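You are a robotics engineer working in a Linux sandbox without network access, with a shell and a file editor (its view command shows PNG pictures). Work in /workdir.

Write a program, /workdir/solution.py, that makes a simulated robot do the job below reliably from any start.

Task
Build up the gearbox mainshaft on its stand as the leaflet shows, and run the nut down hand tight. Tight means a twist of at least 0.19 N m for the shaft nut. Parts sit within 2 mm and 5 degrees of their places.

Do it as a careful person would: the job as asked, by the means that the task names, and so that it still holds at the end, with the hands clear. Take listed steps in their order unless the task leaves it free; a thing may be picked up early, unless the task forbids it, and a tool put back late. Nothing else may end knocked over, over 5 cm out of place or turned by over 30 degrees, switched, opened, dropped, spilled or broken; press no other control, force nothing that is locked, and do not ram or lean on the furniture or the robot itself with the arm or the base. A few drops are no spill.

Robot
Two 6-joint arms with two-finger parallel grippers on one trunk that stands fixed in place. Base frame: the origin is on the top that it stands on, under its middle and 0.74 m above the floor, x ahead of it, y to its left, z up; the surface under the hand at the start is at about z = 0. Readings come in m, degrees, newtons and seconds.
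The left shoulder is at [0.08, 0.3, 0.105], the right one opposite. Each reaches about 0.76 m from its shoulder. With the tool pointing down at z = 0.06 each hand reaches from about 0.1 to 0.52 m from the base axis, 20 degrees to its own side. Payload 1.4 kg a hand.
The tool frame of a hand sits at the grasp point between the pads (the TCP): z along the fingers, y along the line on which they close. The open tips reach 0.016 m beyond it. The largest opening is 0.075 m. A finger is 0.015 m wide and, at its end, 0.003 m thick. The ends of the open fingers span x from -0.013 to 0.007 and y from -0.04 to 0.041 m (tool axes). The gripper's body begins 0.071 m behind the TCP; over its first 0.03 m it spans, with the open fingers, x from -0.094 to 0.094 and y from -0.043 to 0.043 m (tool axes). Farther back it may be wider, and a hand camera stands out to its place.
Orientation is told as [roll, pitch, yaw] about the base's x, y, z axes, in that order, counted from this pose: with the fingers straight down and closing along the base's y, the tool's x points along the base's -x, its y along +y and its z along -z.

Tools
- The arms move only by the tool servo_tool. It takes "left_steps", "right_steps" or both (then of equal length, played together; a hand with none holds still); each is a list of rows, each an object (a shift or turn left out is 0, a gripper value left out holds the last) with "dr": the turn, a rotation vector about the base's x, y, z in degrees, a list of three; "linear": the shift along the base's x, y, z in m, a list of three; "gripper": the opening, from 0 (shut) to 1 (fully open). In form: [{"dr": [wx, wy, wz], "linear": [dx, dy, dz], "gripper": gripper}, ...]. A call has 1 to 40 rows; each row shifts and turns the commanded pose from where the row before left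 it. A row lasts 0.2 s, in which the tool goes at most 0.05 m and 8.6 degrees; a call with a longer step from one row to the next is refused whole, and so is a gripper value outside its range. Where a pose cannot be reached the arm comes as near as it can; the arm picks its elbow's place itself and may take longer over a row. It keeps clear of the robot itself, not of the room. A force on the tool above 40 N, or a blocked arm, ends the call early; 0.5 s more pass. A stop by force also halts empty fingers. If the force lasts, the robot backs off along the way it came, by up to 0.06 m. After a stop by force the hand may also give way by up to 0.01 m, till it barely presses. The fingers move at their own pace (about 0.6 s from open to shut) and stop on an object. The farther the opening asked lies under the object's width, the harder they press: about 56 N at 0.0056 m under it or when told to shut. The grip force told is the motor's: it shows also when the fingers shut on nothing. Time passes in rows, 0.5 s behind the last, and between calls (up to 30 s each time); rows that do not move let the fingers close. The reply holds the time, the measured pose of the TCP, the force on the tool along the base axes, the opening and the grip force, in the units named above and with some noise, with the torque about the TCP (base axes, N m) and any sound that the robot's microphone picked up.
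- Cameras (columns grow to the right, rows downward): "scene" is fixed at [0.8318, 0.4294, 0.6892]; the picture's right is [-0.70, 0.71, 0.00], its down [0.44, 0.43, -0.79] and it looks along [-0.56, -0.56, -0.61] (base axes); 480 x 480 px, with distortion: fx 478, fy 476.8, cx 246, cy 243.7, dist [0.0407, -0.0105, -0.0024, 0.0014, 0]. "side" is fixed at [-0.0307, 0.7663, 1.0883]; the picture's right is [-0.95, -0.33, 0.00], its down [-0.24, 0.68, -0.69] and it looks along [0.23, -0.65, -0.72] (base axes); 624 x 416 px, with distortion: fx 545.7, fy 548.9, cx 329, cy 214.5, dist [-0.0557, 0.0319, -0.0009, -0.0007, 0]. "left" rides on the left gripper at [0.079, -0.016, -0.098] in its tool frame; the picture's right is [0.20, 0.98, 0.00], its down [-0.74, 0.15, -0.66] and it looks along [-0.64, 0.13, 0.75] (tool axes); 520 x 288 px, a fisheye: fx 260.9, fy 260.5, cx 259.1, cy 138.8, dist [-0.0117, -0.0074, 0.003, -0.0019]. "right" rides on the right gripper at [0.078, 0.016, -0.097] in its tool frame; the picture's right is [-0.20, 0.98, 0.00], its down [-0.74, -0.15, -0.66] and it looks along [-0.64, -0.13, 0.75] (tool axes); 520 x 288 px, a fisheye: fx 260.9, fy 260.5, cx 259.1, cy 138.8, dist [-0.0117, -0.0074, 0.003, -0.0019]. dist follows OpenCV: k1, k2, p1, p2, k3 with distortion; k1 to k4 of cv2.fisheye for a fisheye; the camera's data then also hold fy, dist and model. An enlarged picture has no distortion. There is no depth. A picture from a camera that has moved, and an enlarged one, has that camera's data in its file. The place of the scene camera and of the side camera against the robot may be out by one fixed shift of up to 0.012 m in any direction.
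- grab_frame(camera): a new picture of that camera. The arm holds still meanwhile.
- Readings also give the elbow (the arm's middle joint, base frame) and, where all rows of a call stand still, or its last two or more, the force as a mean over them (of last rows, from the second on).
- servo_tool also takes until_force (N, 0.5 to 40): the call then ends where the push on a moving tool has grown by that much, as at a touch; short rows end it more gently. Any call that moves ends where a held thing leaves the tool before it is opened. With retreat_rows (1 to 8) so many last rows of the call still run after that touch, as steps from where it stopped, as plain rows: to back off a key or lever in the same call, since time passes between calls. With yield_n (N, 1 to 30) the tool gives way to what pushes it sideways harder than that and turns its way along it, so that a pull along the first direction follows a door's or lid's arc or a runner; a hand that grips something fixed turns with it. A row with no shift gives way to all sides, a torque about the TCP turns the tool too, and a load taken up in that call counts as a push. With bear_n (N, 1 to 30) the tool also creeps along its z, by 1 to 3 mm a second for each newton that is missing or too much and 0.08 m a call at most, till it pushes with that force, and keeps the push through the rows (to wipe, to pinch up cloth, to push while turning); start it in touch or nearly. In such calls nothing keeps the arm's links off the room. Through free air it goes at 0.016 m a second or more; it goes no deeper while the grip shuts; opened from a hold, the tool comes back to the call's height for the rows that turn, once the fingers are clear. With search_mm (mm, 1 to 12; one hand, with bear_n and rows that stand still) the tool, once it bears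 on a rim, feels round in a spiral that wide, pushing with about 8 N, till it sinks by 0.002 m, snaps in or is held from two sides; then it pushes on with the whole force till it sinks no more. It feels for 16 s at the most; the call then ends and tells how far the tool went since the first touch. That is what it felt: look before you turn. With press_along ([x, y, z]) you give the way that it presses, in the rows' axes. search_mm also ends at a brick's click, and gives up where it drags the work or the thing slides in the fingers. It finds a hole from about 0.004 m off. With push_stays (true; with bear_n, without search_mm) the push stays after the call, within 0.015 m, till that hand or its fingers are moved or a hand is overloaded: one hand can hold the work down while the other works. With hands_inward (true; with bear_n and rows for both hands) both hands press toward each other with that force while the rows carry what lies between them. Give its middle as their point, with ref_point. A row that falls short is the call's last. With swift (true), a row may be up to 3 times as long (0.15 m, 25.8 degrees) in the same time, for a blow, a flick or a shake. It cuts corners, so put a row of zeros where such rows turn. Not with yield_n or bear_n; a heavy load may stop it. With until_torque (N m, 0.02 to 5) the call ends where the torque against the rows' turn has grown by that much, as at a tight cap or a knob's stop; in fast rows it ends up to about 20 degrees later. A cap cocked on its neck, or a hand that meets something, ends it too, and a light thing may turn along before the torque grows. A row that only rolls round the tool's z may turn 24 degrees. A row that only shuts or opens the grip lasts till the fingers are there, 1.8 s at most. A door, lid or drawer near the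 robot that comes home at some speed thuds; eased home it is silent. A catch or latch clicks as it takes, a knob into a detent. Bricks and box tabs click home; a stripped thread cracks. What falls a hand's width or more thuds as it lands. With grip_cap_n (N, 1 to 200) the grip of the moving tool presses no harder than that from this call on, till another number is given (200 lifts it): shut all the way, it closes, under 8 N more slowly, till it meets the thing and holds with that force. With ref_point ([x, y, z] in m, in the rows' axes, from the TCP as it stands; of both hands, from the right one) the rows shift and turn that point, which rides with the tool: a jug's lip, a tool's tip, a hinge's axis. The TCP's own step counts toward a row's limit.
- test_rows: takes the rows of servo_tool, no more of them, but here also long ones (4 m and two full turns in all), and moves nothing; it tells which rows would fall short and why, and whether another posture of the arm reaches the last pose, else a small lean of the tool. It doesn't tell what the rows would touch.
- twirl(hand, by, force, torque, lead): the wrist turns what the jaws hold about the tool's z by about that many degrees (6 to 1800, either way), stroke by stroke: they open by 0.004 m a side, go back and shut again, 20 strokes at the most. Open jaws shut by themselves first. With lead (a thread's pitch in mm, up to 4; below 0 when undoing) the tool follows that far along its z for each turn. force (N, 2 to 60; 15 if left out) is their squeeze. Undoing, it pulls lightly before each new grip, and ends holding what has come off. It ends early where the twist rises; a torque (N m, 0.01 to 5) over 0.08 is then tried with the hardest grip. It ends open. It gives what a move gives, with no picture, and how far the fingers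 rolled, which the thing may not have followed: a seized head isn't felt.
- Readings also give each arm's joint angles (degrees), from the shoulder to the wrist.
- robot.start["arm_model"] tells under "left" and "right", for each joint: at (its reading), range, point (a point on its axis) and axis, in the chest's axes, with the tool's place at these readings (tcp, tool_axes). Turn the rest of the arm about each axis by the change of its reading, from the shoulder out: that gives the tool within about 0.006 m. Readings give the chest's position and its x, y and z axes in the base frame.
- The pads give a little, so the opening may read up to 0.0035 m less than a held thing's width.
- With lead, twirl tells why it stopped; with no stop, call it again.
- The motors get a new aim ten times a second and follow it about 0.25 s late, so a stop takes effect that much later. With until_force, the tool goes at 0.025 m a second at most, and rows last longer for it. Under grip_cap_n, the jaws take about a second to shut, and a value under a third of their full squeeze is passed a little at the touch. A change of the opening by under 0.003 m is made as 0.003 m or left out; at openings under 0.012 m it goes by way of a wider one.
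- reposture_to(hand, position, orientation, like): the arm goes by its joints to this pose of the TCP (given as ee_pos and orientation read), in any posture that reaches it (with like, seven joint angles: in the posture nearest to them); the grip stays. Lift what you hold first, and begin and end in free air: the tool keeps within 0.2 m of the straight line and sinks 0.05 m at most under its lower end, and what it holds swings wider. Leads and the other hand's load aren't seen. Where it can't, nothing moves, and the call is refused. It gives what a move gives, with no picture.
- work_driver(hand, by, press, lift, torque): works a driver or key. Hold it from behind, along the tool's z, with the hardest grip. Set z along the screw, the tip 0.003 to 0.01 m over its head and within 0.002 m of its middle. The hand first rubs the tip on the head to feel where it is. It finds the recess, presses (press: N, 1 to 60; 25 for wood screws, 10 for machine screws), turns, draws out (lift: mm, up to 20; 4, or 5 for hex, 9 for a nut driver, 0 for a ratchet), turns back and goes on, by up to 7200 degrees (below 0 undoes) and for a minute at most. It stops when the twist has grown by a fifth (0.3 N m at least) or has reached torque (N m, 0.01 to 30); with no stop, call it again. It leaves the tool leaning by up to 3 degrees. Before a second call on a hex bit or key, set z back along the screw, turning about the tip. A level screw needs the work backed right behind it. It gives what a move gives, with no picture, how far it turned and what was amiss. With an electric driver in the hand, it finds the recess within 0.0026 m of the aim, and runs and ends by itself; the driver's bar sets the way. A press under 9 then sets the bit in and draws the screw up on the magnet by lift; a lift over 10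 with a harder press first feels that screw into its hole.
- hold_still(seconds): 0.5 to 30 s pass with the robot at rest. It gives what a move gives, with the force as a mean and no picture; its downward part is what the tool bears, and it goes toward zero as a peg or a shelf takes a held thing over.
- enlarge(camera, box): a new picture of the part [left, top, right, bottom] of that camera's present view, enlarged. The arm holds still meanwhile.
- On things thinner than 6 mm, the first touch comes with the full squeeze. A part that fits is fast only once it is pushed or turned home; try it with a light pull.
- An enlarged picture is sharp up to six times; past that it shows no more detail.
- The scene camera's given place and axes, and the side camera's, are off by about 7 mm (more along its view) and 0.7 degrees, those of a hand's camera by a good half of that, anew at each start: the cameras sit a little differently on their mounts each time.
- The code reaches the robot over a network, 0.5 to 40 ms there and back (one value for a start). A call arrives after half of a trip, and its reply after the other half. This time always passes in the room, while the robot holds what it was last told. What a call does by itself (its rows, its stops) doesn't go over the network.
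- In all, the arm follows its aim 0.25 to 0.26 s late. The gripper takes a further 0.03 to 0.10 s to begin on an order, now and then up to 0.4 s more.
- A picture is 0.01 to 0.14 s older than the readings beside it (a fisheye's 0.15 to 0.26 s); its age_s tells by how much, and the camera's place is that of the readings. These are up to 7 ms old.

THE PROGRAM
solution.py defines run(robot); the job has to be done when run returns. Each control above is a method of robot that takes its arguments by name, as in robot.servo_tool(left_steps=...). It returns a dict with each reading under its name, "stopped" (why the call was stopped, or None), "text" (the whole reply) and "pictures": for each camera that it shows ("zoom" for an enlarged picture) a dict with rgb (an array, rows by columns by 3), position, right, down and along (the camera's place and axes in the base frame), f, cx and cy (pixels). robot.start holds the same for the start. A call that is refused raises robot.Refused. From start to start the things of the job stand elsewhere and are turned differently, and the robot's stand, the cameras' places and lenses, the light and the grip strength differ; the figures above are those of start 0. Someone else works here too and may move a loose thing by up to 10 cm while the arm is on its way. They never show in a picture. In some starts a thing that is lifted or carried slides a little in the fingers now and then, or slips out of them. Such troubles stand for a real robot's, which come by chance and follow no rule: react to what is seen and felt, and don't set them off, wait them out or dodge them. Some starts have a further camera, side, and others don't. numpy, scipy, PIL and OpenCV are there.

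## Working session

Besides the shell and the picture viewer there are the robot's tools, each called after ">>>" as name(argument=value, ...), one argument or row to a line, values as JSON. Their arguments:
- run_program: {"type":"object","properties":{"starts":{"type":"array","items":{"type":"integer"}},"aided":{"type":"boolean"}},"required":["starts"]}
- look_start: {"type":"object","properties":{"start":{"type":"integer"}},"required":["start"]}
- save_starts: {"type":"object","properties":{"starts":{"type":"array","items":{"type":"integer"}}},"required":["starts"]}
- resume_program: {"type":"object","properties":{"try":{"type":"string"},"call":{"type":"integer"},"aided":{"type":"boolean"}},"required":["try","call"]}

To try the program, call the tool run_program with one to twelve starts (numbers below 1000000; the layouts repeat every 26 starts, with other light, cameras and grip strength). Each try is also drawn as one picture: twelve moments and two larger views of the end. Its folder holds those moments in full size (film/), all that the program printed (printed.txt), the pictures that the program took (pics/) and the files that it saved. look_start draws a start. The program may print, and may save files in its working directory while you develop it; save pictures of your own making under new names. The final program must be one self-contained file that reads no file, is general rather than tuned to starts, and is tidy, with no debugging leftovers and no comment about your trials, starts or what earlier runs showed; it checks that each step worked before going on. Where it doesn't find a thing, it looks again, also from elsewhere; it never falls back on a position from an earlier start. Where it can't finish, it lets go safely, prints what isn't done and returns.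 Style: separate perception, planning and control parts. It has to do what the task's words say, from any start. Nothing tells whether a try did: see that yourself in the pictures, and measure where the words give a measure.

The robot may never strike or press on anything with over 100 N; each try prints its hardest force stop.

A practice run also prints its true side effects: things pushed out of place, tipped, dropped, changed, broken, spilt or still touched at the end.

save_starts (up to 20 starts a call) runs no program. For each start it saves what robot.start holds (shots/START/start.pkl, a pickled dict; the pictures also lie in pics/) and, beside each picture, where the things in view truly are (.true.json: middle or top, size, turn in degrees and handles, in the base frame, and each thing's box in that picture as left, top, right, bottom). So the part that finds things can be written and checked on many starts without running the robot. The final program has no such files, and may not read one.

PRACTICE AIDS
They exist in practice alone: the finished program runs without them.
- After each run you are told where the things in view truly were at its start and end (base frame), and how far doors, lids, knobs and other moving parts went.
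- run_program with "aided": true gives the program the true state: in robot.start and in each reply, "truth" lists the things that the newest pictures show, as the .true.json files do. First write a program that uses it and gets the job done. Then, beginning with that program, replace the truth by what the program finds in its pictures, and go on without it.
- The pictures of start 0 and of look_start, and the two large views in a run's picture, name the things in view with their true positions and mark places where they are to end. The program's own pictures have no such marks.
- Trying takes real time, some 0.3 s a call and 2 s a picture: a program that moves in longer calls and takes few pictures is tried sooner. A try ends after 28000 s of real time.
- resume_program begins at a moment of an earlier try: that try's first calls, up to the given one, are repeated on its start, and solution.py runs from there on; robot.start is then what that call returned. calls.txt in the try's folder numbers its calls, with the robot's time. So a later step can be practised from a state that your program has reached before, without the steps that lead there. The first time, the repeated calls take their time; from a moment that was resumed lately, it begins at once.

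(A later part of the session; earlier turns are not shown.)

```bash
cd /workdir && cat src/i_plan.py
```

```text
# ======================================================================================
# Planning: what is on the bench, and how to take each part and bring it to the shaft
# ======================================================================================
TIP_DROP = 16.5 * MM
PAD_MIDDLE = 8.5 * MM
JOINT_SPARE = 5 * DEG
LIFT = 35 * MM
RELAY_COST = 2.0
SWEEP_SPARE = 6 * DEG
STANDOFF = 25 * MM
PUSHES = {LARGE_CAGE: 31, SMALL_CAGE: 31, BEARING: 31}
LIGHT_PUSH = 13
LEAFLET_PLANES = [(1, 0, 0, 0.21), (-1, 0, 0, 0.21), (0, 1, 0, 0.1), (0, 0, 1, 0.267), (0, -0.875, 0.484, 0.0844)]
UNSEEN_BACK = np.array([(-0.875, 0, 0.484, -0.32), (0, 0, 1, 0.267)])


def slab(x, y, top):
    return [(1, 0, 0, x), (-1, 0, 0, x), (0, 1, 0, y), (0, -1, 0, y), (0, 0, 1, top)]


class Part:
    """What is known of a part: the pose of its underside on the bench and how far that may be off, or its level on the
    shaft and the pose at which it was last seen there."""

    def __init__(self, kind):
        self.kind, self.fitted, self.failed = kind, False, []
        self.pose = self.doubt = self.level = self.seen = self.last_place = None

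    def lies_at(self, pose, doubt):
        self.lose()
        self.pose, self.doubt, self.last_place = pose, doubt, pose.p

    def lose(self):
        self.pose = self.level = self.seen = None

    @property
    def home(self):
        return self.seen is not None and is_home(self.kind, self.seen)


def is_home(kind, pose):
    """Whether a part at this pose on the stand sits in its place."""
    return abs(pose.p[2] - kind.seat) < 1.4 * MM and np.hypot(*pose.p[:2]) < 1.5 * MM and pose.axis[2] > np.cos(3.5 * DEG)


class Bench:
    """All that is known of the things."""

    def __init__(self, calibration):
        self.calibration = calibration
        self.parts = {kind: Part(kind) for kind in KINDS}
        self.leaflet = self.board = None
        self.stack, self.stand_found, self.unseen = STAND, False, SHAFT_TOP
        self.spline_votes = 0.0

    @property
    def stand(self):
        return self.calibration.stand()

    def loose(self):
        return [part for part in self.parts.values() if part.pose is not None]

    def unfitted(self):
        return [kind for kind, part in self.parts.items() if not part.fitted]

    def explains(self, place):
        """Whether a round spot at this place belongs to a part that is known to lie there."""
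        return any(np.linalg.norm((part.pose.p - place)[:2]) < part.kind.shape.radius + 0.012 for part in self.loose())

    def fit(self, part):
        part.fitted, part.level = True, part.kind.seat
        self.stack = self.stack + part.kind.shape.placed(part.kind.seat / MM, part.seen.yaw)

    def blockers(self):
        """What may stand between a camera and a loose part."""
        posts = [(PEDESTAL, Pose(place)) for place in (arm_base("left"), arm_base("right"), np.zeros(3))]
        return [(self.stack, self.stand)] + posts + [(LEAFLET, self.leaflet)] * bool(self.leaflet)

    def rest(self, kind, place):
        """How high a part's underside lies at this place."""
        if self.board is None:
            return kind.rest
        x, y, _ = abs(self.board.inv(place))
        return RIB_TOP if x < 0.125 and y < 0.025 else 0.01 if abs(self.stand.inv(place)[:2]).max() < 0.06 else 0.0

    def back_wall(self):
        """The wall runs along one side of the stand's plate, behind the leaflet and all parts."""
        way = heading(self.stand.yaw + np.round((self.leaflet.yaw + np.pi / 2 - self.stand.yaw) / (np.pi / 2)) * np.pi / 2)
        things = [self.leaflet((x, 0.09, 0)) @ way for x in (-0.21, 0.21)] + [part.pose.p @ way + 0.05 for part in self.loose()]
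        return np.array([np.r_[-way, -max(things)]])

    def room(self, balls=(), without=None, shaft=True):
        x, y, _ = self.stand.p
        cylinders = [(*part.pose.p[:2], part.kind.shape.radius, part.pose.p[2] + part.kind.height) for part in self.loose() if part is not without]
        blocks = [block(self.leaflet, LEAFLET_PLANES), self.back_wall()] if self.leaflet else [UNSEEN_BACK]
        if self.stand_found:
            cylinders += [(x, y, 0.036, 0.033)]
            blocks.append(block(self.stand, slab(0.06, 0.06, 0.015)))
        if self.stand_found and shaft:
            cylinders += [(x, y, 0.019, 0.05), (x, y, 0.012, SHAFT_TOP)]
            cylinders += [(x, y, kind.shape.radius, part.level + kind.height) for kind, part in self.parts.items() if part.level]
        if self.unseen:
            blocks.append(np.array([(0, 0, 1, self.unseen)]))
        if self.board:
            blocks += [block(self.board, slab(0.125, 0.033, 0.008)), block(self.board, slab(0.12, 0.008, RIB_TOP))]
        return Room(cylinders, np.vstack([MAST, np.reshape(balls, (-1, 4))]), blocks)


def other_hand(hand):
    return HANDS[hand == "left"]


def raised_pose(hand, inward, reach=0.2, height=0.21, lean=25, swerve=0):
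    """A tool pose over the bench, so many degrees inward of straight ahead of the arm's base."""
    side = -MIRROR[hand][1] * DEG
    return Pose(arm_base(hand) + heading(-inward * side) * reach + UP * height, attitude(-(inward + swerve) * side, lean * DEG))


LOOKOUTS = [(inward, *rest) for inward in range(-100, 121, 20) for rest in (
    (0.2, 0.21, 25), (0.33, 0.2, 25), (0.3, 0.15, 5), (0.18, 0.11, 5), (0.2, 0.11, 0, 70), (0.2, 0.11, 0, -70))]
BENCH_CELLS = np.array(list(itertools.product(np.arange(0.03, 0.72, 0.03), np.arange(-0.66, 0.67, 0.03), [0.018])))


def oversight(view, places, blockers):
    """How well a view shows parts at these places, from 0 to 1."""
    distance = np.linalg.norm(places - view.camera().p, axis=1)
    free = ~covered(view, places, blockers, 0.01) & view.inside(view.project(places), 0.035 * view.focal[0] / distance[:, None])
    return free * np.clip((0.56 - distance) / 0.25, 0, 0.95)


def tip_height(kind, place):
    """How far over a part's underside the fingertips take it; under it only where it is raised off the bench."""
    return kind.tips if place[2] > 0.012 else max(kind.tips, 0.3 * MM)


def grasp_pose(kind, place, facing, lean):
    """The tool pose that takes a part whose underside is at this place."""
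    return Pose(place + UP * (tip_height(kind, place) + TIP_DROP) - heading(facing) * PAD_MIDDLE * np.sin(lean), attitude(facing, lean))


def grasp_opening(kind, spare=0.016):
    return min(2 * kind.shape.radius + spare, FULL_OPENING)


def drawn_back(kind, tool, more=0.0):
    """The tool pose back along the fingers from a grasp at which they are clear of the part by a little, and so much more."""
    return tool.shifted(-tool.axis * ((kind.height - kind.tips + 4 * MM) / -tool.axis[2] + more))


def lifted(tool):
    """Where a hand first takes a part: straight up, or back along the fingers if they lean toward the arm."""
    return tool.shifted(LIFT * (-tool.axis if tool.R[2, 0] > 0.1 else UP))


def stretch(hand, place):
    """The cost of working far from an arm's base, where it is least steady."""
    return 8 * max(0, np.linalg.norm(place - arm_base(hand)) - 0.36)


def load_balls(kind, hold):
    """Balls in the tool's axes that roughly fill a held part."""
    size = max(kind.height / 2 + 2 * MM, kind.shape.radius / 3)
    rim = max(kind.shape.radius - size + 2 * MM, 0)
    return np.c_[hold([polar(rim * (k < 6), k * np.pi / 3, kind.height / 2) for k in range(7)]), np.full(7, size)]


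def on_shaft(tool, hold, stand, height, spin=0.0):
    """The tool pose near this one that puts the held part on the shaft's axis, its underside at this height."""
    R = turn(stand.axis * spin) @ turn(swing(tool.R @ hold.axis, stand.axis)) @ tool.R
    return Pose(stand(UP * height) - R @ hold.p, R)


def lowest_height(hold):
    """How far down the shaft a held part can be brought before the gripper's body meets the shaft's end."""
    cosine = -hold.axis[2]
    return SHAFT_TOP + 3 * MM - (66 * MM + hold.p[2] - 7 * MM * np.sqrt(1 - cosine ** 2)) / cosine


def view_pose(hand, target, distance, elevation, facing, off_axis=28 * DEG):
    """The tool pose from which the camera sees the target so far from the line of the fingers."""
    R = attitude(facing, np.pi / 2 - elevation - off_axis)
    eye = target - distance * (heading(facing) * np.cos(elevation) - UP * np.sin(elevation))
    return Pose(eye - R @ camera_mount(hand).p, R)


@dataclass
class Grasp:
    hand: str
    facing: float
    lean: float
    cost: float
    opening: float = FULL_OPENING


@dataclass
class Sweep:
    """The ways that a hand faces at the beginning and at the end of a stroke on the nut."""
    hand: str
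    first: float
    last: float
    lean: float
    cost: float


def cheapest(options):
    return min(filter(None, options), key=lambda option: option.cost, default=None)


class Planner:
    """Chooses hands, grasps and ways."""
    LEANS = np.arange(0, 41, 5) * DEG
    RELAY_LEANS = np.arange(-35, 36, 5) * DEG

    def __init__(self, bench, arms):
        self.bench, self.arms, self.rng = bench, arms, np.random.default_rng(0)
        self.parking = {hand: raised_pose(hand, 0) for hand in HANDS}

    def choose_parking(self):
        """Each arm waits on its outer side, as far as the wall allows."""
        for hand in HANDS:
            poses = [raised_pose(hand, inward, reach) for inward, reach in ((-55, 0.24), (-80, 0.22), (-100, 0.2), (-20, 0.2))]
            self.parking[hand] = self.first_free(hand, poses, 0.035) or self.parking[hand]

    def room(self, hand, parked=True, **options):
        """The room of one arm, with the other arm in it: parked, or where it is now."""
        other = other_hand(hand)
        balls = body_balls(other, FULL_OPENING)
        joints = inverse(other, self.parking[other] if parked else self.arms[other].pose)
        shoulder = (*arm_base(other)[:2], 0.115, 0.06)
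        return self.bench.room(np.vstack([np.c_[place_balls(other, joints, balls), balls[:, 4]], shoulder]), **options)

    def spare(self, hand, poses):
        """How far the joints stay from their stops at these poses."""
        return min(joint_room(self.bench.calibration.joints(hand, pose)) for pose in poses)

    def gaps(self, hand, poses, room, opening=FULL_OPENING):
        """The least gaps of the fingers, of the rest of the arm, and to the robot itself at these poses; None if one is out of reach."""
        true, read = [inverse(hand, pose) for pose in poses], [self.bench.calibration.joints(hand, pose) for pose in poses]
        if any(q is None for q in true) or min(map(joint_room, read)) < JOINT_SPARE:
            return None
        gaps = room.gaps(hand, np.array(true), body_balls(hand, opening))
        return gaps[:, :FINGER_BALLS].min(), gaps[:, FINGER_BALLS:].min(), self_gap(hand, np.array(true + read), opening).min()

    def first_free(self, hand, poses, margin=0.025):
        room = self.room(hand)
        return next((pose for pose in poses if min(self.gaps(hand, [pose], room) or [0]) > margin), None)

    def lookouts(self):
        """The free poses from which a hand's camera can overlook the bench."""
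        rooms = {hand: self.room(hand) for hand in HANDS}
        poses = [(hand, raised_pose(hand, *lookout)) for hand in HANDS for lookout in LOOKOUTS]
        return [(hand, pose) for hand, pose in poses if min(self.gaps(hand, [pose], rooms[hand]) or [0]) > 0.025]

    def viewpoint(self, hand, target, swerve, distances):
        """A free pose from which the hand's camera sees the target, so far round from the side of the arm's base."""
        return self.first_free(hand, (view_pose(hand, target, distance, elevation * DEG, bearing(hand, target) + swerve * share, 32 * DEG)
                                      for share in (1, 0.5) for distance in distances for elevation in (35, 25, 45)), 0.035)

    def way(self, hand, goal, load=()):
        """Joint angles to be read along a free way to the goal."""
        arm, room = self.arms[hand], self.room(hand, False)
        balls, end = body_balls(hand, arm.width, load), inverse(hand, goal)

        def gap(joints):
            return np.minimum(room.gaps(hand, joints, balls).min(-1), self_gap(hand, joints, arm.width, load))

        for margin in (0.03, 0.018, 0.01):
            way = None if end is None else find_way(hand, inverse(hand, arm.pose), end, gap, margin, self.rng)
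            way = way and [self.bench.calibration.joints(hand, forward(hand, q)) for q in way[1:]]
            if way and min(map(joint_room, way)) > -DEG:
                return way
        raise Trouble(f"the {hand} arm finds no free way")

    def grasp(self, hand, part, place, lean):
        """The best way for a hand that leans so to take or set down a part at this place, or None."""
        kind, room, options = part.kind, self.room(hand, without=part), []
        cramped = trunk_distance(place) < 0.1
        swerves = np.arange(-100, 101, 5 if cramped else 10) * DEG
        if kind is NUT and part.pose and np.allclose(part.pose.p, place):
            swerves = wrap(part.pose.yaw + NUT_FLATS - bearing(hand, place), 60 * DEG) + np.arange(-120, 121, 60) * DEG
        for swerve, narrow in itertools.product(sorted(swerves, key=abs), (False, True)):
            facing, opening = bearing(hand, place) + swerve, grasp_opening(kind, 0.009 if narrow else 0.016)
            askew = abs(wrap(facing - self.bench.board.yaw, np.pi)) if place[2] > 0.012 and self.bench.board else 0
            cost = 0.3 * swerve ** 2 + 1.5 * askew ** 2 + stretch(hand, place) + narrow
            cost += sum(np.exp(-(wrap(facing - failed.facing) ** 2 + 4 * (lean - failed.lean) ** 2) / 0.1) for failed in part.failed if failed.hand == hand)
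            if askew > 50 * DEG or any(option.cost < cost for option in options):
                continue
            tool = grasp_pose(kind, place, facing, lean)
            poses = [tool, drawn_back(kind, tool), drawn_back(kind, tool, STANDOFF), lifted(tool)]
            gaps = self.gaps(hand, poses, room, opening)
            if gaps and gaps[0] > -2 * MM and gaps[1] > 4 * MM and gaps[2] > MM:
                cost += 2 * max(0, 1 - gaps[0] / 0.008) ** 2 + 3 * max(0, 1 - gaps[1] / 0.025) ** 2 + 12 * max(0, 1 - gaps[2] / 0.018) ** 2
                options.append(Grasp(hand, facing, lean, cost + 2 * max(0, 1 - self.spare(hand, poses) / (15 * DEG)) ** 2, opening))
        return cheapest(options)

    def shaft_cost(self, hand, kind, lean, facings, room):
        """The cost of working on the shaft facing these ways, or None if the hand cannot."""
        stand = self.bench.stand.p
        poses = [grasp_pose(kind, stand + UP * z, facing, lean) for z in (max(kind.seat, 0.06), SHAFT_TOP + 0.015) for facing in facings]
        gaps = self.gaps(hand, poses, room)
        if not gaps or min(gaps) < 0.012:
            return None
        joints = self.bench.calibration.joints(hand, poses[0])
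        pushing = joints + joint_lead(hand, joints, poses[0].inv(stand), -UP * (PUSHES.get(kind, LIGHT_PUSH) + 4))
        liked = 35 if kind is WASHER else 30 if kind.seat < 0.07 else 20 if kind is NUT else 25
        return (3 * max(0, 1 - gaps[1] / 0.035) ** 2 + 3 * max(0, 1 - self.spare(hand, poses) / (18 * DEG)) ** 2
                + 3 * max(0, 1 - self_gap(hand, pushing, kind.width) / 0.012) ** 2 + stretch(hand, stand) + ((lean / DEG - liked) / 15) ** 2)

    def approach(self, hand, kind, lean):
        """The best side from which a hand that leans so brings a part down the shaft, or None."""
        room, options = self.room(hand, shaft=False), []
        turns = {HUB: np.array([-35, 35]) * DEG, SLEEVE: np.array([-15, 15]) * DEG}.get(kind, np.zeros(1))
        for swerve in np.arange(-60, 61, 10) * DEG:
            facing = bearing(hand, self.bench.stand.p) + swerve
            cost = self.shaft_cost(hand, kind, lean, facing + turns, room)
            options.append(cost is not None and Grasp(hand, facing, lean, cost + 0.3 * swerve ** 2))
        return cheapest(options)

    def sweep(self, hand, lean):
        """The best strokes with which a hand that leans so turns the nut, or None."""
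        room, options = self.room(hand, shaft=False), []
        for swerve, span in itertools.product(np.arange(-43, 41, 10) * DEG, (120 * DEG, 60 * DEG)):
            facings = bearing(hand, self.bench.stand.p) + swerve + np.array([span / 2 + SWEEP_SPARE, 0, -span / 2])
            cost = self.shaft_cost(hand, NUT, lean, facings, room)
            options.append(cost is not None and Sweep(hand, facings[1] + span / 2, facings[1] - span / 2, lean, cost + 0.3 * swerve ** 2 + 1.5 * (span < 2)))
        return cheapest(options)

    def best_at_shaft(self, kind):
        """The best approach or sweep of either hand for a part that is on the shaft."""
        best = cheapest(self.at_shaft(hand, kind, lean) for hand in HANDS for lean in self.LEANS)
        if best is None:
            raise Hopeless("the shaft is out of reach")
        return best

    def at_shaft(self, hand, kind, lean):
        return self.sweep(hand, lean) if kind is NUT else self.approach(hand, kind, lean)

    def resting_places(self, part, toward):
        """Free places on the bench for a part, those near these points first."""
        places = BENCH_CELLS[(BENCH_CELLS[:, 0] > 0.14) & (abs(BENCH_CELLS[:, 1]) < 0.34)] * (1, 1, 0)
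        room = self.bench.room(without=part)
        gaps = np.min([trunk_distance(places)] + [room.distance(places + UP * z) for z in (0.003, 0.06)], 0) - part.kind.shape.radius
        cost = sum(12 * np.abs(np.linalg.norm(places - point, axis=1) - 0.28) ** 1.5 for point in toward) + 3 * np.maximum(0, 1 - gaps / 0.05) ** 2
        return [place for k in np.argsort(cost) if gaps[k] > 0.018 for place in [places[k]]][:12]

    def resting_place(self, hand, part, lean):
        """Where the hand can set a part down, and the way it faces there: where it lay, if it can."""
        for place in [part.last_place] + self.resting_places(part, [arm_base(hand)]):
            grasp = self.grasp(hand, part, place, lean)
            if grasp and self.bench.room(without=part).distance(place + UP * 0.02) > part.kind.shape.radius * (place[2] < 0.012):
                return place, grasp.facing
        raise Trouble(f"there is no place for the {part.kind.name}")

    def fetching(self, part):
        """The grasp that takes a loose part, and where to set it down, facing which way, if it has to be taken anew to be fitted."""
        kind = part.kind
        fitting = {(hand, lean): self.at_shaft(hand, kind, lean) for hand in HANDS for lean in self.LEANS}

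        def direct(place, hands):
            grasps = [self.grasp(hand, part, place, lean) for (hand, lean), fit in fitting.items() if fit and hand in hands]
            return cheapest(replace(grasp, cost=grasp.cost + fitting[grasp.hand, grasp.lean].cost) for grasp in grasps if grasp)

        best, plan = direct(part.pose.p, HANDS), (None, None)
        if best is None or (best.cost > RELAY_COST + 1.5 and not kind.rest):
            for hand in HANDS:
                takes = filter(None, (self.grasp(hand, part, part.pose.p, lean) for lean in self.RELAY_LEANS))
                takes = sorted((replace(take, cost=take.cost + (take.lean / DEG - 20) ** 2 / 900) for take in takes), key=lambda take: take.cost)[:3]
                for second_hand in {hand for (hand, _), fit in fitting.items() if fit and takes}:
                    for place in self.resting_places(part, [arm_base(hand), arm_base(second_hand)])[:6]:
                        second = direct(place, [second_hand])
                        for take in takes if second else []:
                            put = self.grasp(hand, part, place, take.lean)
                            cost = put and take.cost + put.cost + second.cost + RELAY_COST
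                            if put and (best is None or cost < best.cost):
                                best, plan = replace(take, cost=cost), (place, put.facing)
        if best is None:
            raise Trouble(f"the {kind.name} cannot be reached")
        return best, *plan
```

```bash
cd /workdir && cat src/j_arm.py src/h_room.py
```

```text
# ======================================================================================
# Control: the arms
# ======================================================================================
OUT_OF_REACH = "out of reach"


class Rig:
    """The robot and its newest readings."""

    def __init__(self, robot):
        self.robot, self.reading = robot, robot.start

    def call(self, control, **arguments):
        try:
            reply = getattr(self.robot, control)(**arguments)
        except self.robot.Refused as refusal:
            raise Trouble(f"{control} was refused: {refusal}") from None
        if "left_ee_pos" in reply:
            self.reading = reply
        return reply


def cheapest_step(scaled, error, sense):
    """The joint step that best removes a scaled error, moving few joints and reversing fewer."""
    best, weight = (np.inf, np.zeros(6)), np.linalg.norm(scaled, axis=0)
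    for chosen in itertools.product((False, True), repeat=6):
        chosen, step = np.array(chosen), np.zeros(6)
        if chosen.any():
            A = scaled[:, chosen]
            step[chosen] = np.linalg.solve(A.T @ A + np.diag(0.01 * weight[chosen] ** 2), A.T @ error)
            jitter = np.where(np.sign(step) == sense, 0.07, 0.14) * weight * Arm.PLAY * chosen
            best = min(best, (((error - scaled @ step) ** 2).sum() + (jitter ** 2).sum(), step), key=lambda pair: pair[0])
    return best[1]


class Arm:
    """One arm, moved in its joints with the lead that their friction and sag ask for."""
    PLAY = np.array([0.42, 0.95, 1.08, 1.28, 1.18, 0.9]) * DEG
    SAG = np.array([0.0, 0.0, -0.35, 0.1, 0.0, 0.0]) * DEG

    def __init__(self, rig, hand, calibration):
        self.rig, self.hand, self.calibration = rig, hand, calibration
        self.command = self.read_pose
        self.joints = inverse(hand, self.command)
        self.play, self.sag, self.sense = self.PLAY.copy(), self.SAG.copy(), np.zeros(6)
        self.opening = FULL_OPENING

    def read(self, name):
        return self.rig.reading[f"{self.hand}_{name}"]

    @property
    def read_pose(self):
        return Pose(self.read("ee_pos"), Rotation.from_euler("xyz", self.read("orientation"), degrees=True).as_matrix() @ FINGERS_DOWN)

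    @property
    def pose(self):
        """Where the tool is believed truly to be."""
        return self.calibration.tool(self.hand, self.joints)

    @property
    def aim(self):
        return inverse(self.hand, self.command)

    @property
    def width(self):
        return self.read("width")

    def twist_about(self, point):
        """The torque on the tool about the upright line through a point of the tool."""
        return self.read("wrist_torque")[2] - np.cross(self.pose.R @ point, self.read("contact_force"))[2]

    def servo(self, rows, **options):
        reply = self.rig.call("servo_tool", **{f"{self.hand}_steps": rows}, **options)
        motors = inverse(self.hand, self.read_pose)
        self.joints = np.clip(self.joints, motors - Calibration.BACKLASH, motors + Calibration.BACKLASH)
        return reply["stopped"] or (OUT_OF_REACH if OUT_OF_REACH in reply["text"] else None)

    def grip(self, opening):
        self.servo([{"gripper": float(np.clip(opening / FULL_OPENING, 0, 1))}, {"linear": [0, 0, 0]}])

    def open(self, opening=None):
        """Open the fingers so far, or as far as the last time; any push is taken off first."""
        self.relax()
        self.opening = opening or self.opening
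        self.grip(self.opening)

    def relax(self):
        """Take the joints' aims back till they ask for no more than friction takes."""
        for _ in range(4):
            lead = self.aim - self.joints - self.sag
            if (abs(lead) < 1.6 * self.play).all():
                break
            self.run([self.joints + self.sag + np.clip(lead, -0.3 * self.play, 0.3 * self.play)], 0.5, rest=1)

    def rows(self, aims, pace):
        """Rows through these joint aims, and the commanded pose after each."""
        rows, poses, last = [], [self.command], self.aim
        for aim in aims:
            tools = link_frames(self.hand, between(last, aim))[0][:, 6]
            length = np.linalg.norm(np.diff(tools, axis=0), axis=1).max() * (len(tools) - 1)
            turning = np.linalg.norm(tool_jacobian(self.hand, (last + aim) / 2)[3:] @ (aim - last))
            count = int(max(length / 0.04, turning / (6.5 * DEG), np.abs(aim - last).max() / (7 * DEG)) / pace) + 1
            for k in range(1, count + 1):
                poses.append(forward(self.hand, last + (aim - last) * k / count))
                step = poses[-1].minus(poses[-2])
                rows.append({"linear": step[:3].tolist(), "dr": (step[3:] / DEG).tolist()})
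            last = aim
        return rows, poses[1:]

    def run(self, aims, pace=1.0, rest=0, check=False, **options):
        """Play joint aims; returns why the robot stopped, if it did."""
        aims = np.clip(aims, JOINT_RANGE[:, 0] + 0.3 * DEG, JOINT_RANGE[:, 1] - 0.3 * DEG)
        rows, poses = self.rows(aims, pace)
        rows, poses = rows + [{"linear": [0, 0, 0]}] * rest, poses + poses[-1:] * rest
        before = self.joints
        for first in range(0, len(rows), 40):
            some = rows[first:first + 40]
            if check and "fall short" in self.rig.call("test_rows", **{f"{self.hand}_steps": some})["text"]:
                raise Trouble(f"the {self.hand} arm cannot go that way")
            stop = self.servo(some, **options)
            self.command = self.read_pose if stop else poses[first + len(some) - 1]
            if stop:
                return stop
        moved = self.joints - before
        self.sense = np.where(abs(moved) > 0.15 * DEG, np.sign(moved), self.sense)
        return None

    def learn_friction(self, moving, rate):
        """Update sag and play from how far the joints that just moved trail their aims."""
        miss = np.where(moving, self.aim - self.joints - self.sag - self.play * self.sense, 0)
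        self.sag += rate * miss
        self.play = np.clip(self.play + 0.07 * miss * self.sense, 0.5 * self.PLAY, 1.8 * self.PLAY)

    def travel(self, way, pace=1.0):
        """Through free air along joint waypoints."""
        last = way[-1] - ([self.joints] + way)[-2]
        far = abs(last) > 2.5 * DEG
        stop = self.run(way[:-1] + [way[-1] + self.sag + np.where(far, 0.8, 0.5) * self.play * np.sign(last)], pace, rest=1, check=True)
        if stop:
            raise Trouble(f"the {self.hand} arm was stopped on its way ({stop})")
        self.sense = np.where(far, np.sign(last), self.sense)
        self.joints = np.where(far, inverse(self.hand, self.read_pose) - Calibration.BACKLASH * self.sense, self.joints)
        self.learn_friction(far, 0.4)

    def glide(self, poses, free=False, check=True, push=None, **options):
        """Along closely spaced true poses, one a row, the first being where the tool should be now; push is a point of the
        tool and a force to be kept up there. Returns why it stopped, if it did."""
        path = [self.calibration.joints(self.hand, pose) for pose in poses]
        if min(map(joint_room, path)) < -2 * DEG:
            raise Trouble(f"the {self.hand} arm cannot reach so far")
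        path = np.array(path)
        steps = np.diff(path, axis=0)
        drive = np.tanh(steps / (0.1 * np.abs(steps).max(1, keepdims=True) + 1e-9))
        aims = path + self.sag + self.play * np.vstack([0.8 * drive[0], drive])
        if push:
            aims += [joint_lead(self.hand, joints, *push) for joints in path]
        stop = self.run(aims, rest=1, check=check, **options)
        moving = (abs(drive[-1]) > 0.9) & (abs(path[-1] - path[0]) > DEG)
        if free and stop:
            raise Trouble(f"the {self.hand} hand was stopped ({stop})")
        if free:
            self.sense = np.where(moving, np.sign(drive[-1]), self.sense)
            self.learn_friction(moving, 0.4)
        return stop

    def line(self, goal, step=6 * MM, start=None, **options):
        """Straight to a true pose."""
        start = start or self.pose
        change = goal.minus(start)
        count = int(max(np.linalg.norm(change[:3]), np.linalg.norm(change[3:]) * 0.1) / step) + 1
        return self.glide([start.moved(change * k / count) for k in range(count + 1)], **options)

    def bear(self, pose, point, force, way=(0, 0, 0)):
        """Push from a true pose at which the tool is held up, as hard as the robot's own body allows; way is the shift that
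        the tool would make if it were free."""
        joints = self.calibration.joints(self.hand, pose)
        if joint_room(joints) < -2 * DEG:
            raise Trouble(f"the {self.hand} arm cannot reach so far")
        step = np.linalg.solve(tool_jacobian(self.hand, joints), np.r_[way, 0, 0, 0])
        drive = np.tanh(step / (0.25 * np.abs(step).max() + 1e-9))
        aims = joints + self.sag + step + self.play * drive + np.linspace(1, 0, 21)[:, None] * joint_lead(self.hand, joints, point, force)
        return self.run([aims[(self_gap(self.hand, aims, self.width) > 2 * MM).argmax()]], 0.5, rest=2, check=True)

    def withdraw(self, length=0.035):
        """Draw the hand back from where it is stuck or low, by the first way that the robot allows."""
        tool = self.pose
        outward = heading(bearing(self.hand, tool.p))
        for way in (-tool.axis, UP, unit(UP + outward), unit(UP + np.cross(UP, outward)), unit(UP - np.cross(UP, outward))):
            joints = self.calibration.joints(self.hand, tool.shifted(way * length))
            with suppress(Trouble):
                if joint_room(joints) > 0:
                    return self.travel([joints])

    def settle(self, pose, point=(0, 0, 0), across=0.6 * MM, along=1.2 * MM, angle=0.6 * DEG, rounds=10):
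        """Creep through free air until a point of the tool is this near to where it is at the true pose, and its axes within the angle."""
        goal = self.calibration.joints(self.hand, pose)
        if joint_room(goal) < -2 * DEG:
            raise Trouble(f"the {self.hand} arm cannot reach so far")
        jacobian = tool_jacobian(self.hand, goal)
        jacobian[:3] += np.cross(jacobian[3:].T, pose.R @ point).T
        scaled = jacobian / np.array([across, across, along, angle, angle, angle])[:, None]
        stuck = np.zeros(6)
        for k in range(rounds + 1):
            now = self.joints
            error = scaled @ (goal - now)
            good = max(np.linalg.norm(error[:3]), np.linalg.norm(error[3:])) < 1 + 0.15 * max(0, k - 4)
            if good or k == rounds:
                return good
            step = cheapest_step(scaled, error, self.sense)
            sense = np.sign(step)
            onward = self.aim + 0.85 * step + sense * stuck
            back = now + self.sag + 0.8 * self.play * sense + 0.7 * step
            aim = np.where((sense == self.sense) | (sense * (back - onward) < 0), onward, back)
            stop = self.run([np.where(sense == 0, self.aim, aim)])
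            if stop == OUT_OF_REACH:
                return False
            if stop:
                raise Trouble(f"the {self.hand} hand was stopped ({stop})")
            self.sense = np.where(sense == 0, self.sense, sense)
            moved = (self.joints - now) * sense
            stuck = np.where((sense != 0) & (moved < 0.3 * abs(step)), 0.1 * self.PLAY, 0)
            self.learn_friction((sense != 0) & (moved > 0.15 * DEG), 0.25)
# ======================================================================================
# Planning: the room and the ways through it
# ======================================================================================
class Room:
    """Obstacles: upright cylinders (x, y, radius, top), balls (x, y, z, radius) and convex blocks (planes)."""

    def __init__(self, cylinders=(), balls=(), blocks=()):
        self.cylinders, self.balls, self.blocks = np.reshape(cylinders, (-1, 4)), np.reshape(balls, (-1, 4)), list(blocks)

    def distance(self, points):
        """From each point to the nearest obstacle, the bench aside."""
        p = points[..., None, :]
        aside = np.hypot(p[..., 0] - self.cylinders[:, 0], p[..., 1] - self.cylinders[:, 1]) - self.cylinders[:, 2]
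        above = p[..., 2] - self.cylinders[:, 3]
        found = [np.hypot(np.maximum(aside, 0), np.maximum(above, 0)) + np.minimum(np.maximum(aside, above), 0),
                 np.linalg.norm(p - self.balls[:, :3], axis=-1) - self.balls[:, 3]]
        found += [(points @ planes[:, :3].T - planes[:, 3]).max(-1, keepdims=True) for planes in self.blocks]
        return np.concatenate(found, -1).min(-1, initial=1.0)

    def gaps(self, hand, joints, balls):
        """The gap between each ball of an arm and the room, for each set of joint angles."""
        points = place_balls(hand, joints, balls)
        return np.minimum(self.distance(points), points[..., 2] + 0.012 * (np.arange(len(balls)) < FINGER_BALLS)) - balls[:, 4]


def box_distance(points, middle, half, rounding):
    """From points to a box with rounded edges; the box is given in mm."""
    outside = abs(points - np.array(middle) * MM) - np.array(half) * MM
    return np.linalg.norm(np.maximum(outside, 0), axis=-1) + np.minimum(outside.max(-1), 0) - rounding * MM


def trunk_distance(points):
    """From points to the arms' feet and to the mast between them, with the berth that the robot gives them."""
    x, y, z = np.moveaxis(points, -1, 0)
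    return np.min([box_distance(np.stack([x, abs(y), z], -1), (59, 298, 24), (15, 81, 21), 30), box_distance(points, (0, 0, 0), (0, 0, 35), 56),
                   np.hypot((x - 0.043 + 0.395 * z) * 0.93, y) - 0.021], 0)


def self_gap(hand, joints, opening, load=()):
    """How much nearer the robot would let the hand come to its trunk and to its own arm, for each set of joint angles."""
    finger = [(4, 2, 5.4, 2.3), (-10.7, 0.4, 1, 6.4), (6.5, 7.7, -12.5, 0.2), (1.7, 12, -41, 7), (-4, 15, -66, 13.6), (-33, 4, -29, 11), (-71, 9, -67, 26)]
    side = MIRROR[hand][1]
    balls = [(6, x, s * (opening / 2 / MM + y), z, r) for x, y, z, r in finger for s in (1, -1)]
    balls += [(6, x, y, z, r) for x, z, r in ((-13, -80, 17), (-85, -103, 32)) for y in (-31, 31)]
    balls = np.array(balls + [(6, -43, 0, -152, 52), (6, 80, 19.5 * side, -128, 19.4), (6, 69, 13 * side, -106, 11)]) * (1, MM, MM, MM, MM)
    balls = np.vstack([balls] + [(6, *ball) for ball in load])
    points, (origins, axes) = place_balls(hand, joints, balls), link_frames(hand, joints)
    waist, upper_arm = ((points - origins[..., None, k, :]) @ axes[..., k, :, :] for k in (0, 1))
    return (np.min([trunk_distance(points), box_distance(waist, (12, 0, 0), (16, 45, 27), 3.5),
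                    box_distance(upper_arm, (13, 0, 127), (0, 1.6, 132), 36.3)], 0) - balls[:, 4]).min(-1)


MAST = [(-0.3 * z + 0.004, 0, z, 0.036) for z in np.arange(0.16, 0.6, 0.03)] + [(-0.12, 0, 0.67, 0.08)]


def block(pose, planes):
    """Planes (normal, offset) given in a thing's axes, in the base frame."""
    planes = np.array(planes, float)
    normals = planes[:, :3] @ pose.R.T
    return np.c_[normals, planes[:, 3] + normals @ pose.p]


def between(a, b, step=2 * DEG):
    return a + np.linspace(0, 1, int(np.abs(b - a).max() / step) + 2)[:, None] * (b - a)


def find_way(hand, start, goal, gap, margin, rng, tries=400):
    """Joint-space waypoints from start to goal; gap(joints) stays over the margin, or near the ends over what it is there."""
    ends = np.array([start, goal])
    end_points, end_gaps = link_frames(hand, ends)[0][:, 6], gap(ends)

    def free(a, b):
        path = between(a, b)
        away = np.linalg.norm(link_frames(hand, path)[0][:, None, 6] - end_points, axis=-1)
        return (gap(path) >= np.minimum(margin, (end_gaps - 1.5 * MM + 0.25 * away).min(1))).all()

    def length(way):
        origins = link_frames(hand, np.array(way))[0][:, 6]
        return np.linalg.norm(np.diff(origins, axis=0), axis=1).sum() + 0.08 * np.abs(np.diff(way, axis=0)).max(1).sum()

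    def raised(joints):
        tool = forward(hand, joints)
        inward = -heading(joints[0] * MIRROR[hand][1])
        for rise, back, lean in itertools.product((0.03, 0.06, 0.11, 0.17, 0.22), (0, 0.05, 0.11, -0.06), (0, 25 * DEG)):
            q = inverse(hand, tool.moved(np.r_[UP * rise + inward * back, np.cross(UP, inward) * lean]))
            if joint_room(q) > 3 * DEG:
                yield q

    if free(start, goal):
        return [start, goal]
    outs, ins = ([end] + [q for q in raised(end) if free(end, q)] for end in ends)
    for a, b in sorted(itertools.product(outs, ins), key=lambda pair: length([start, *pair, goal]))[:250]:
        if free(a, b):
            return shortened([start, a, b, goal], free)
    trees = [[(q, [end, q]) for q in nodes] for end, nodes in zip(ends, (outs, ins))]
    for _ in range(tries):
        azimuth = rng.uniform(*np.sort(ends[:, 0]) + (-0.5, 0.5)) * MIRROR[hand][1]
        q = inverse(hand, Pose(arm_base(hand) + heading(azimuth) * rng.uniform(0.13, 0.42) + UP * rng.uniform(0.07, 0.3),
                               attitude(azimuth + rng.uniform(-1, 1), rng.uniform(0, 50 * DEG))))
        if joint_room(q) < 3 * DEG or gap(q) < margin:
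            continue
        links = []
        for tree in trees:
            near = sorted(tree, key=lambda node: np.abs(node[0] - q).sum())[:4]
            links.append(next((way + [q] for node, way in near if free(node, q)), None))
            if links[-1]:
                tree.append((q, links[-1]))
        if all(links):
            return shortened(links[0] + links[1][::-1], free)
    return None


def shortened(way, free):
    kept, k = [way[0]], 0
    while k < len(way) - 1:
        k = next((j for j in range(len(way) - 1, k + 1, -1) if free(way[k], way[j])), k + 1)
        kept.append(way[k])
    return kept
```

```bash
cd /workdir && cat obs.py lib.py mont.py build.py x/debug.py ed.py; ls runs/028_start82/pics | head -5; ls runs/028_start82/pics | wc -l
```

```text
from lib import *
def dec(o):
    if isinstance(o,tuple) and len(o) and isinstance(o[0],str):
        if o[0]=='Pose': return Pose(*o[1:])
        if o[0] in('Kind','Part'): return KINDS[o[1]]
        if o[0]=='Shape': return KINDS[o[1]].shape
        return None
    if isinstance(o,(list,tuple)): return [dec(v) for v in o]
    return o
def load(run):
    O=pickle.load(open(f'/workdir/runs/{run}/obs.pkl','rb'))
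    fs=sorted(glob.glob(f'/workdir/runs/{run}/pics/*.png'),key=lambda f:int(f.split('/')[-1].split('_')[0]))[-len(O):]
    for o,f in zip(O.values(),fs): o['file']=f; assert ('zoom' in f)==o['zoom']
    return O
def setup(run,n,o):
    C=Calibration(); C.x=o['x'].copy(); C.P=o['P'].copy(); E=Eyes.__new__(Eyes); E.calibration=C; m=dec(o['mount']); h=o['hand']; E.mounts={h:m}; E.held_matches={}
    f=o['file']
    v=View(loadpic(f),lambda x=None:C.tool(h,o['joints'],x)@m,[(finger_shape(o['width']),m.inv)])
    return E,v
import glob,pickle,json
for _f in sorted(glob.glob('/workdir/src/*.py')): exec(compile(open(_f).read(),_f,'exec'))
from mont import mont
np.set_printoptions(precision=4,suppress=True,linewidth=200)
def loadpic(f):
    p=json.load(open(f[:-4]+'.json')); p['rgb']=cv2.imread(f)[...,::-1].copy(); return p
def overlay(view,items,scale=2,gamma=0.7,blockers=(),im=None):
    if im is None:
        im=(255*(view.rgb[...,::-1]/255.)**gamma).astype(np.uint8)
        im=cv2.resize(im,None,fx=scale,fy=scale,interpolation=cv2.INTER_CUBIC)
    for k,(shape,pose) in enumerate(items):
        P,px,n=visible_edges(view,shape,pose,blockers)
        for u in px: cv2.circle(im,tuple(np.round(((u+.5)*scale-.5)*16).astype(int)),14,[(0,0,255),(0,255,0),(255,0,255),(255,255,0)][k%4],-1,cv2.LINE_AA,4)
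    return im
import sys,cv2,numpy as np
def mont(imgs,cols,out,scale=1,labels=None):
    ims=[cv2.imread(i) if isinstance(i,str) else i for i in imgs]
    ims=[cv2.resize(i,None,fx=scale,fy=scale,interpolation=cv2.INTER_CUBIC if scale>1 else cv2.INTER_AREA) if scale!=1 else i.copy() for i in ims]
    h=max(i.shape[0] for i in ims);w=max(i.shape[1] for i in ims)
    rows=(len(ims)+cols-1)//cols
    M=np.zeros((rows*h,cols*w,3),np.uint8)
    for k,i in enumerate(ims):
        if i.ndim==2: i=cv2.cvtColor(i,cv2.COLOR_GRAY2BGR)
        if labels: cv2.putText(i,str(labels[k]),(3,14),0,0.45,(0,255,255),1)
        M[k//cols*h:k//cols*h+i.shape[0],k%cols*w:k%cols*w+i.shape[1]]=i
    cv2.imwrite(out,M)
if __name__=='__main__':
    mont(sys.argv[4:],int(sys.argv[2]),sys.argv[1],float(sys.argv[3]),labels=[a.split('/')[-1][:-4] for a in sys.argv[4:]])
"""build.py [extra.py ...] [RUN:CALL]: src/*.py (+ experiments, + a checkpoint) -> solution.py"""
import glob,sys,pickle,base64,zlib
files=sorted(glob.glob('/workdir/src/*.py'))+[a for a in sys.argv[1:] if ':' not in a]
text='\n\n\n'.join(open(f).read().strip('\n') for f in files)+'\n'
cp=[a for a in sys.argv[1:] if ':' in a]
if cp:
    run,n=cp[0].split(':'); C=pickle.load(open(f'/workdir/runs/{run}/cp.pkl','rb'))
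    if not n or int(n) not in C: print({k:pickle.loads(v)['tag'] for k,v in C.items()}); sys.exit()
    text+='CP=%r\n'%base64.b64encode(zlib.compress(C[int(n)])).decode()
elif len(sys.argv)>1: text+='CP=None\n'
open('/workdir/solution.py','w').write(text)
compile(text,'solution.py','exec'); print(len(text.splitlines()),'lines')
import os,dis,builtins,types,re,tempfile
os.chdir(tempfile.mkdtemp()); G={}; code=compile(text,'solution.py','exec'); exec(code,G)
def walk(c):
    for i in dis.get_instructions(c):
        if i.opname=='LOAD_GLOBAL' and i.argval not in G and not hasattr(builtins,i.argval): print('UNDEFINED',i.argval,c.co_name)
    for k in c.co_consts:
        if isinstance(k,types.CodeType): walk(k)
walk(code)
known=set(re.findall(r'def (\w+)',text))|set(re.findall(r'\.(\w+)(?:, [\w.]+)* (?:[-+]?=)',text))|set(re.findall(r'self\.(\w+)(?=[^\n]* = )',text))|set(re.findall(r'^    (\w+)(?:, \w+)*(?::| =)',text,re.M))|{'BORDER'}
for n in sorted(set(re.findall(r'(?:self|arm|bench|planner|eyes|part|kind)\.(\w+)',text))-known): print('UNKNOWN ATTR',n)
import pickle,time,sys,builtins
np.set_printoptions(precision=1,suppress=True,linewidth=200)
DBG=dict(n=0,f=None,save=True)
QUIET=open('trace.txt','w')
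LOUD={'STOP','MSG'}
def say(*a):
    t='%5.0fs #%d'%(DBG['f'].rig.reading['t'] if DBG['f'] else 0,DBG['n']); builtins.print(t,*a,file=QUIET,flush=True)
    if a[0] in LOUD or str(a[0])[:3]=='!!!': builtins.print(t,*a)
def print(*a): say('MSG',*a)
_call=Rig.call
def call(self,control,**kw):
    DBG['n']+=1; r=_call(self,control,**kw)
    if control=='servo_tool' and (r['stopped'] or 'out of reach' in r['text']): say('STOP',r['stopped'],r['text'][:200].split('t:')[0].replace('\n',' '))
    if control=='test_rows' and 'fall short' in r['text']: say('SHORT',r['text'][:200].replace('\n',' '))
    if control=='servo_tool' and ('sound' in r['text'] or 'heard' in r['text']): say('SOUND',[l for l in r['text'].split('\n') if 'sound' in l or 'heard' in l])
    return r
Rig.call=call
_locate=locate
def locate(view,shape,prior,cov,blockers=(),spin_known=True):
    f=_locate(view,shape,prior,cov,blockers,spin_known)
    if DBG['save'] and sys._getframe(1).f_code.co_name not in ('<genexpr>','near','<dictcomp>','<listcomp>','identify'):
        draw(view,shape,f,blockers)
    DBG['fit']=f; return f
def draw(view,shape,f,blockers):
        if not hasattr(view,'dbg'): view.dbg=np.ascontiguousarray((255*(view.rgb[...,::-1]/255.)**.75).astype(np.uint8)); view.k=0; view.n=DBG['n']
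        for u in visible_edges(view,shape,f.pose,blockers)[1]: cv2.circle(view.dbg,tuple(np.round(u*16).astype(int)),12,[(0,0,255),(0,255,0),(255,0,255)][view.k%3],-1,cv2.LINE_AA,4)
        view.k+=1; view.txt=getattr(view,'txt','%d'%view.n)+' %.2f'%f.score; im=view.dbg[::-1,::-1].copy(); cv2.putText(im,view.txt,(3,30),0,.6,(0,255,255),2)
        cv2.imwrite('o%04d.jpg'%view.n,im,[1,88])
def trace(cls,name,fmt,before=None):
    g=getattr(cls,name)
    def w(self,*a,**k):
        if before: say('>'+name,before(self,*a,**k))
        n=DBG['n']; r=g(self,*a,**k); t=fmt and fmt(self,r,DBG['n']-n,*a,**k)
        if t: say(name,t)
        return r
    setattr(cls,name,w)
def P6(d): return '%s mm %s deg'%(d[:3]/MM,d[3:]/DEG)
def PH(h): return '%s lean %.1f roll %.1f yaw %.1f'%(h.p/MM,np.arctan2(-h.axis[0],-h.axis[2])/DEG,np.arcsin(h.axis[1])/DEG,(h@Pose(R=FINGERS_DOWN)).yaw/DEG)
def PG(g): return g and '%s '%g.hand+' '.join('%s=%.1f'%(k,v/(1 if k=='cost' else MM if k=='opening' else DEG)) for k,v in vars(g).items() if k!='hand')
def PF(a): return 'F%s T%s w%.1f'%(np.array(a.read('contact_force')),np.round(a.read('wrist_torque'),2).tolist(),a.width/MM)
LOG=[]; CPS={}
_servo=Arm.servo
def servo(self,rows,**o):
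    r=_servo(self,rows,**o)
    LOG.append(dict(n=DBG['n'],hand=self.hand,q=inverse(self.hand,self.read_pose),w=np.r_[self.read('contact_force'),self.read('wrist_torque')],width=self.width,rows=len(rows),stop=r,
      part=DBG['f'].part.kind.name if DBG['f'].part else None,sag=self.sag.copy(),play=self.play.copy(),aim=self.aim,by=sys._getframe(2).f_code.co_name,p=self.pose.p,R=self.pose.R,t=self.rig.reading['t']))
    return r
Arm.servo=servo
_run=Arm.run
def run_(self,*a,**k):
    r=_run(self,*a,**k); LOG[-1]['aim']=self.aim; LOG[-1]['by']=sys._getframe(1).f_code.co_name; return r
Arm.run=run_
def _enc(o):
    if isinstance(o,Pose): return ('Pose',o.p,o.R)
    if isinstance(o,Kind): return ('Kind',KINDS.index(o))
    if isinstance(o,Part): return ('Part',KINDS.index(o.kind))
    if isinstance(o,Grasp): return ('Grasp',vars(o))
    if isinstance(o,dict): return {_enc(k):_enc(v) for k,v in o.items()}
    if isinstance(o,list): return [_enc(v) for v in o]
    return o
def _dec(o,F):
    if isinstance(o,tuple) and len(o) and isinstance(o[0],str): return Pose(*o[1:]) if o[0]=='Pose' else KINDS[o[1]] if o[0]=='Kind' else Grasp(**o[1]) if o[0]=='Grasp' else F.bench.parts[KINDS[o[1]]]
    if isinstance(o,dict): return {_dec(k,F):_dec(v,F) for k,v in o.items()}
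    if isinstance(o,list): return [_dec(v,F) for v in o]
    return o
_SKIP=('rig','calibration','arms','eyes','bench','planner','parts','stack','lenses')
def _objs(F): return [F,F.calibration,F.eyes,F.bench,F.planner,*F.arms.values(),*F.bench.parts.values()]
def checkpoint(tag):
    F=DBG['f']
    CPS[DBG['n']]=pickle.dumps(dict(tag=tag,n=DBG['n'],objs=[_enc({k:v for k,v in vars(o).items() if k not in _SKIP}) for o in _objs(F)]))
def begin(robot):
    F=Builder(robot); DBG['f']=F
    if CP:
        import base64,zlib
        st=pickle.loads(zlib.decompress(base64.b64decode(CP))); DBG['n']=st['n']+2
        for o,d in zip(_objs(F),st['objs']): vars(o).update(_dec(d,F))
        for p in F.bench.parts.values():
            if p.fitted: p.seen=getattr(p,'seen',None) or Pose(UP*p.kind.seat); F.bench.fit(p)
        F.get_ready=lambda:None
    return F
def mark(*names):
    for name in names:
        def w(self,*a,_g=getattr(Builder,name),_n=name,**k): checkpoint(_n+' '+(a[0].kind.name if a and isinstance(a[0],Part) else '')); return _g(self,*a,**k)
        setattr(Builder,name,w)
def dump(): pickle.dump(LOG,open('log.pkl','wb')); pickle.dump(CPS,open('cp.pkl','wb')); pickle.dump(OBS,open('obs.pkl','wb'))
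_pos=Eyes.part_on_shaft
def pos(self,view,kind,stand,stack):
    r=_pos(self,view,kind,stand,stack); st=view.camera().inv@stand; draw(view,kind.shape,Fit(st@r[0],0,r[1],0),view.blockers+[(stack,st)]); return r
Eyes.part_on_shaft=pos
_held=Eyes.held_part
def held(self,view,hand,kind,hold,blockers=()):
    r=_held(self,view,hand,kind,hold,blockers); c=view.camera().inv
    draw(view,kind.shape,Fit(self.mounts[hand].inv@r[0],0,r[1],0),view.blockers+[(o,c@p) for o,p in blockers])
    say('held','%.2f'%r[1],PH(r[0]),'change',(r[0].p-hold.p)/MM,'%.1f deg'%(np.linalg.norm(swing(r[0].axis,hold.axis))/DEG),'w%.1f'%(self.arms[hand].width/MM)); return r
Eyes.held_part=held
_st=Eyes.stand
def st_(self,view,stack,blockers=()):
    b=self.calibration.stand(); c=view.camera(); r=_st(self,view,stack,blockers)
    d=(c@view.camera().inv@r[0]@Pose(UP*.12)).minus(b@Pose(UP*.12))
    say('stand','%.2f n=%d'%(r[1],DBG['fit'].count),'surprise',P6(d)); return r
Eyes.stand=st_
trace(Arm,'bear',lambda s,r,n,pose,point,force,*a,**k:'%.0fN %s %s'%(np.linalg.norm(force),P6((s.pose@Pose(point)).minus(pose@Pose(point))),PF(s)))
trace(Arm,'settle',lambda s,r,n,pose,point=(0,0,0),*a,**k:'%s n=%d %s'%(r,n,P6((s.pose@Pose(point)).minus(pose@Pose(point)))))
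trace(Arm,'relax',lambda s,r,n:n and 'n=%d %s'%(n,PF(s)))
trace(Arm,'withdraw',lambda s,r,n,*a:'n=%d'%n)
trace(Arm,'grip',lambda s,r,n,o,**k:'%.1f %s'%(o/MM,PF(s)))
trace(Eyes,'find_stand',lambda s,r,n,h,*a:'%s %s n=%d %s'%(h,r,n,s.calibration.stand().p/MM))
trace(Eyes,'loose_part',lambda s,r,n,v,k,p,d,*a:'%s %.2f %s off %s tilt %.1f'%(k.name,r[1],r[0].p/MM,(r[0].p-p.p)/MM,np.arccos(min(1,r[0].axis[2]))/DEG))
trace(Worker,'visit',lambda s,r,n,h,p:'%s %s %s'%(h,r,p.p/MM))
trace(Scout,'note',lambda s,r,n,f:r and ' '.join('%s%s%s'%(k.name,f[k].poses[k].p/MM,'' if f[k].clear else '?') for k in r))
trace(Planner,'fetching',lambda s,r,n,p:'%s %s %s'%(p.pose.p/MM,PG(r[0]),r[1:] if r[1] is not None else ''))
trace(Fitter,'press',lambda s,r,n,st,f:'%.0fN at %.1f seat %.1f'%(f,s.height(st)/MM,s.part.kind.seat/MM))
trace(Fitter,'lower',lambda s,r,n,st,h:'to %.1f short %.1f off %s %s'%(h/MM,(s.height(st)-h)/MM,st.inv((s.arm.pose@s.hold).p)[:2]/MM,PF(s.arm)))
trace(Fitter,'sight',lambda s,r,n,l:'%s tilt %s turn %.1f'%(r.inv((s.arm.pose@s.hold).p)/MM,(r.inv@s.arm.pose@s.hold).axis[:2]/DEG,s.mating_turn(r)/DEG))
trace(Fitter,'wriggle',lambda s,r,n,st:'n=%d h %.1f'%(n,s.height(st)/MM),lambda s,st:'h %.1f'%(s.height(st)/MM))
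trace(Fitter,'come_over_shaft',None,lambda s,f:'%s facing %.0f swerve %.0f'%(s.hand,f/DEG,(f-bearing(s.hand,s.bench.stand.p))/DEG))
trace(Fitter,'see_fitted',lambda s,r,n,k:'%s %.2f dz %.1f xy %s tilt %.1f yaw %.1f'%(k.name,r[2],(r[1].p[2]-k.seat)/MM,r[1].p[:2]/MM,np.arccos(min(1,r[1].axis[2]))/DEG,r[1].yaw/DEG))
trace(Builder,'stroke',lambda s,r,n,st,h,last,lean:'h %.1f twist %.2f facing %.0f of %.0f'%(h/MM,r,facing_of(s.arm.pose)/DEG,last/DEG))
trace(Builder,'mount',None,lambda s,p:'=========== '+p.kind.name)
trace(Builder,'recover',None,lambda s,p:p.kind.name)
trace(Scout,'get_ready',lambda s,r,n:'stand %s yaw %.0f votes %.2f leaflet %s'%(s.bench.stand.p/MM,s.bench.stand.yaw/DEG,s.bench.spline_votes,s.bench.leaflet and s.bench.leaflet.p/MM))
OBS={}
_pic=Eyes.picture
def pic(self,hand,box=None):
    v=_pic(self,hand,box); F=DBG['f']; a=self.arms[hand]; v.num=DBG['n']
    OBS[v.num]=dict(hand=hand,zoom=box is not None,joints=a.joints,width=a.width,mount=_enc(self.mounts[hand]),x=self.calibration.x.copy(),P=self.calibration.P.copy(),
        fitted=sum(p.fitted for p in F.bench.parts.values()),part=_enc(F.part),hold=_enc(F.hold),w=np.r_[a.read('contact_force'),a.read('wrist_torque')],sense=a.sense.copy(),calls=[],learn=[])
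    return v
Eyes.picture=pic
def _arg(o):
    if isinstance(o,Shape): return next((('Shape',i) for i,k in enumerate(KINDS) if k.shape is o),('Stack',))
    if isinstance(o,(list,tuple)): return [_arg(v) for v in o]
    return _enc(o)
for _name in ('stand','held_part','loose_part','part_on_shaft'):
    def w(self,view,*a,_g=getattr(Eyes,_name),_n=_name):
        r=_g(self,view,*a); OBS[view.num]['calls'].append((_n,_arg(a),_arg(r))); return r
    setattr(Eyes,_name,w)
_learn=Eyes.learn
def learn(self,view,fit,place,doubt):
    OBS[view.num]['learn'].append(dict(pose=_enc(fit.pose),info=fit.information,score=fit.score,count=fit.count,stand=not doubt.any(),place=_enc(place(None)))); return _learn(self,view,fit,place,doubt)
Eyes.learn=learn
mark('mount','thread_on','recover')
def run(robot):
    F=begin(robot)
    try: F.build()
    finally: dump(); builtins.print('cpu %.0f'%time.process_time())
def ed(f,*pairs):
    f='/workdir/'+f; s=open(f).read()
    for a,b in zip(pairs[::2],pairs[1::2]):
        if isinstance(a,tuple):
            i=s.index(a[0]); j=s.index(a[1],i) if a[1] else len(s); s=s[:i]+b+s[j:]
        else:
            assert s.count(a)==1,(s.count(a),a); s=s.replace(a,b)
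    open(f,'w').write(s)
000_left.json
000_left.png
000_right.json
000_right.png
000_scene.json
1084
```

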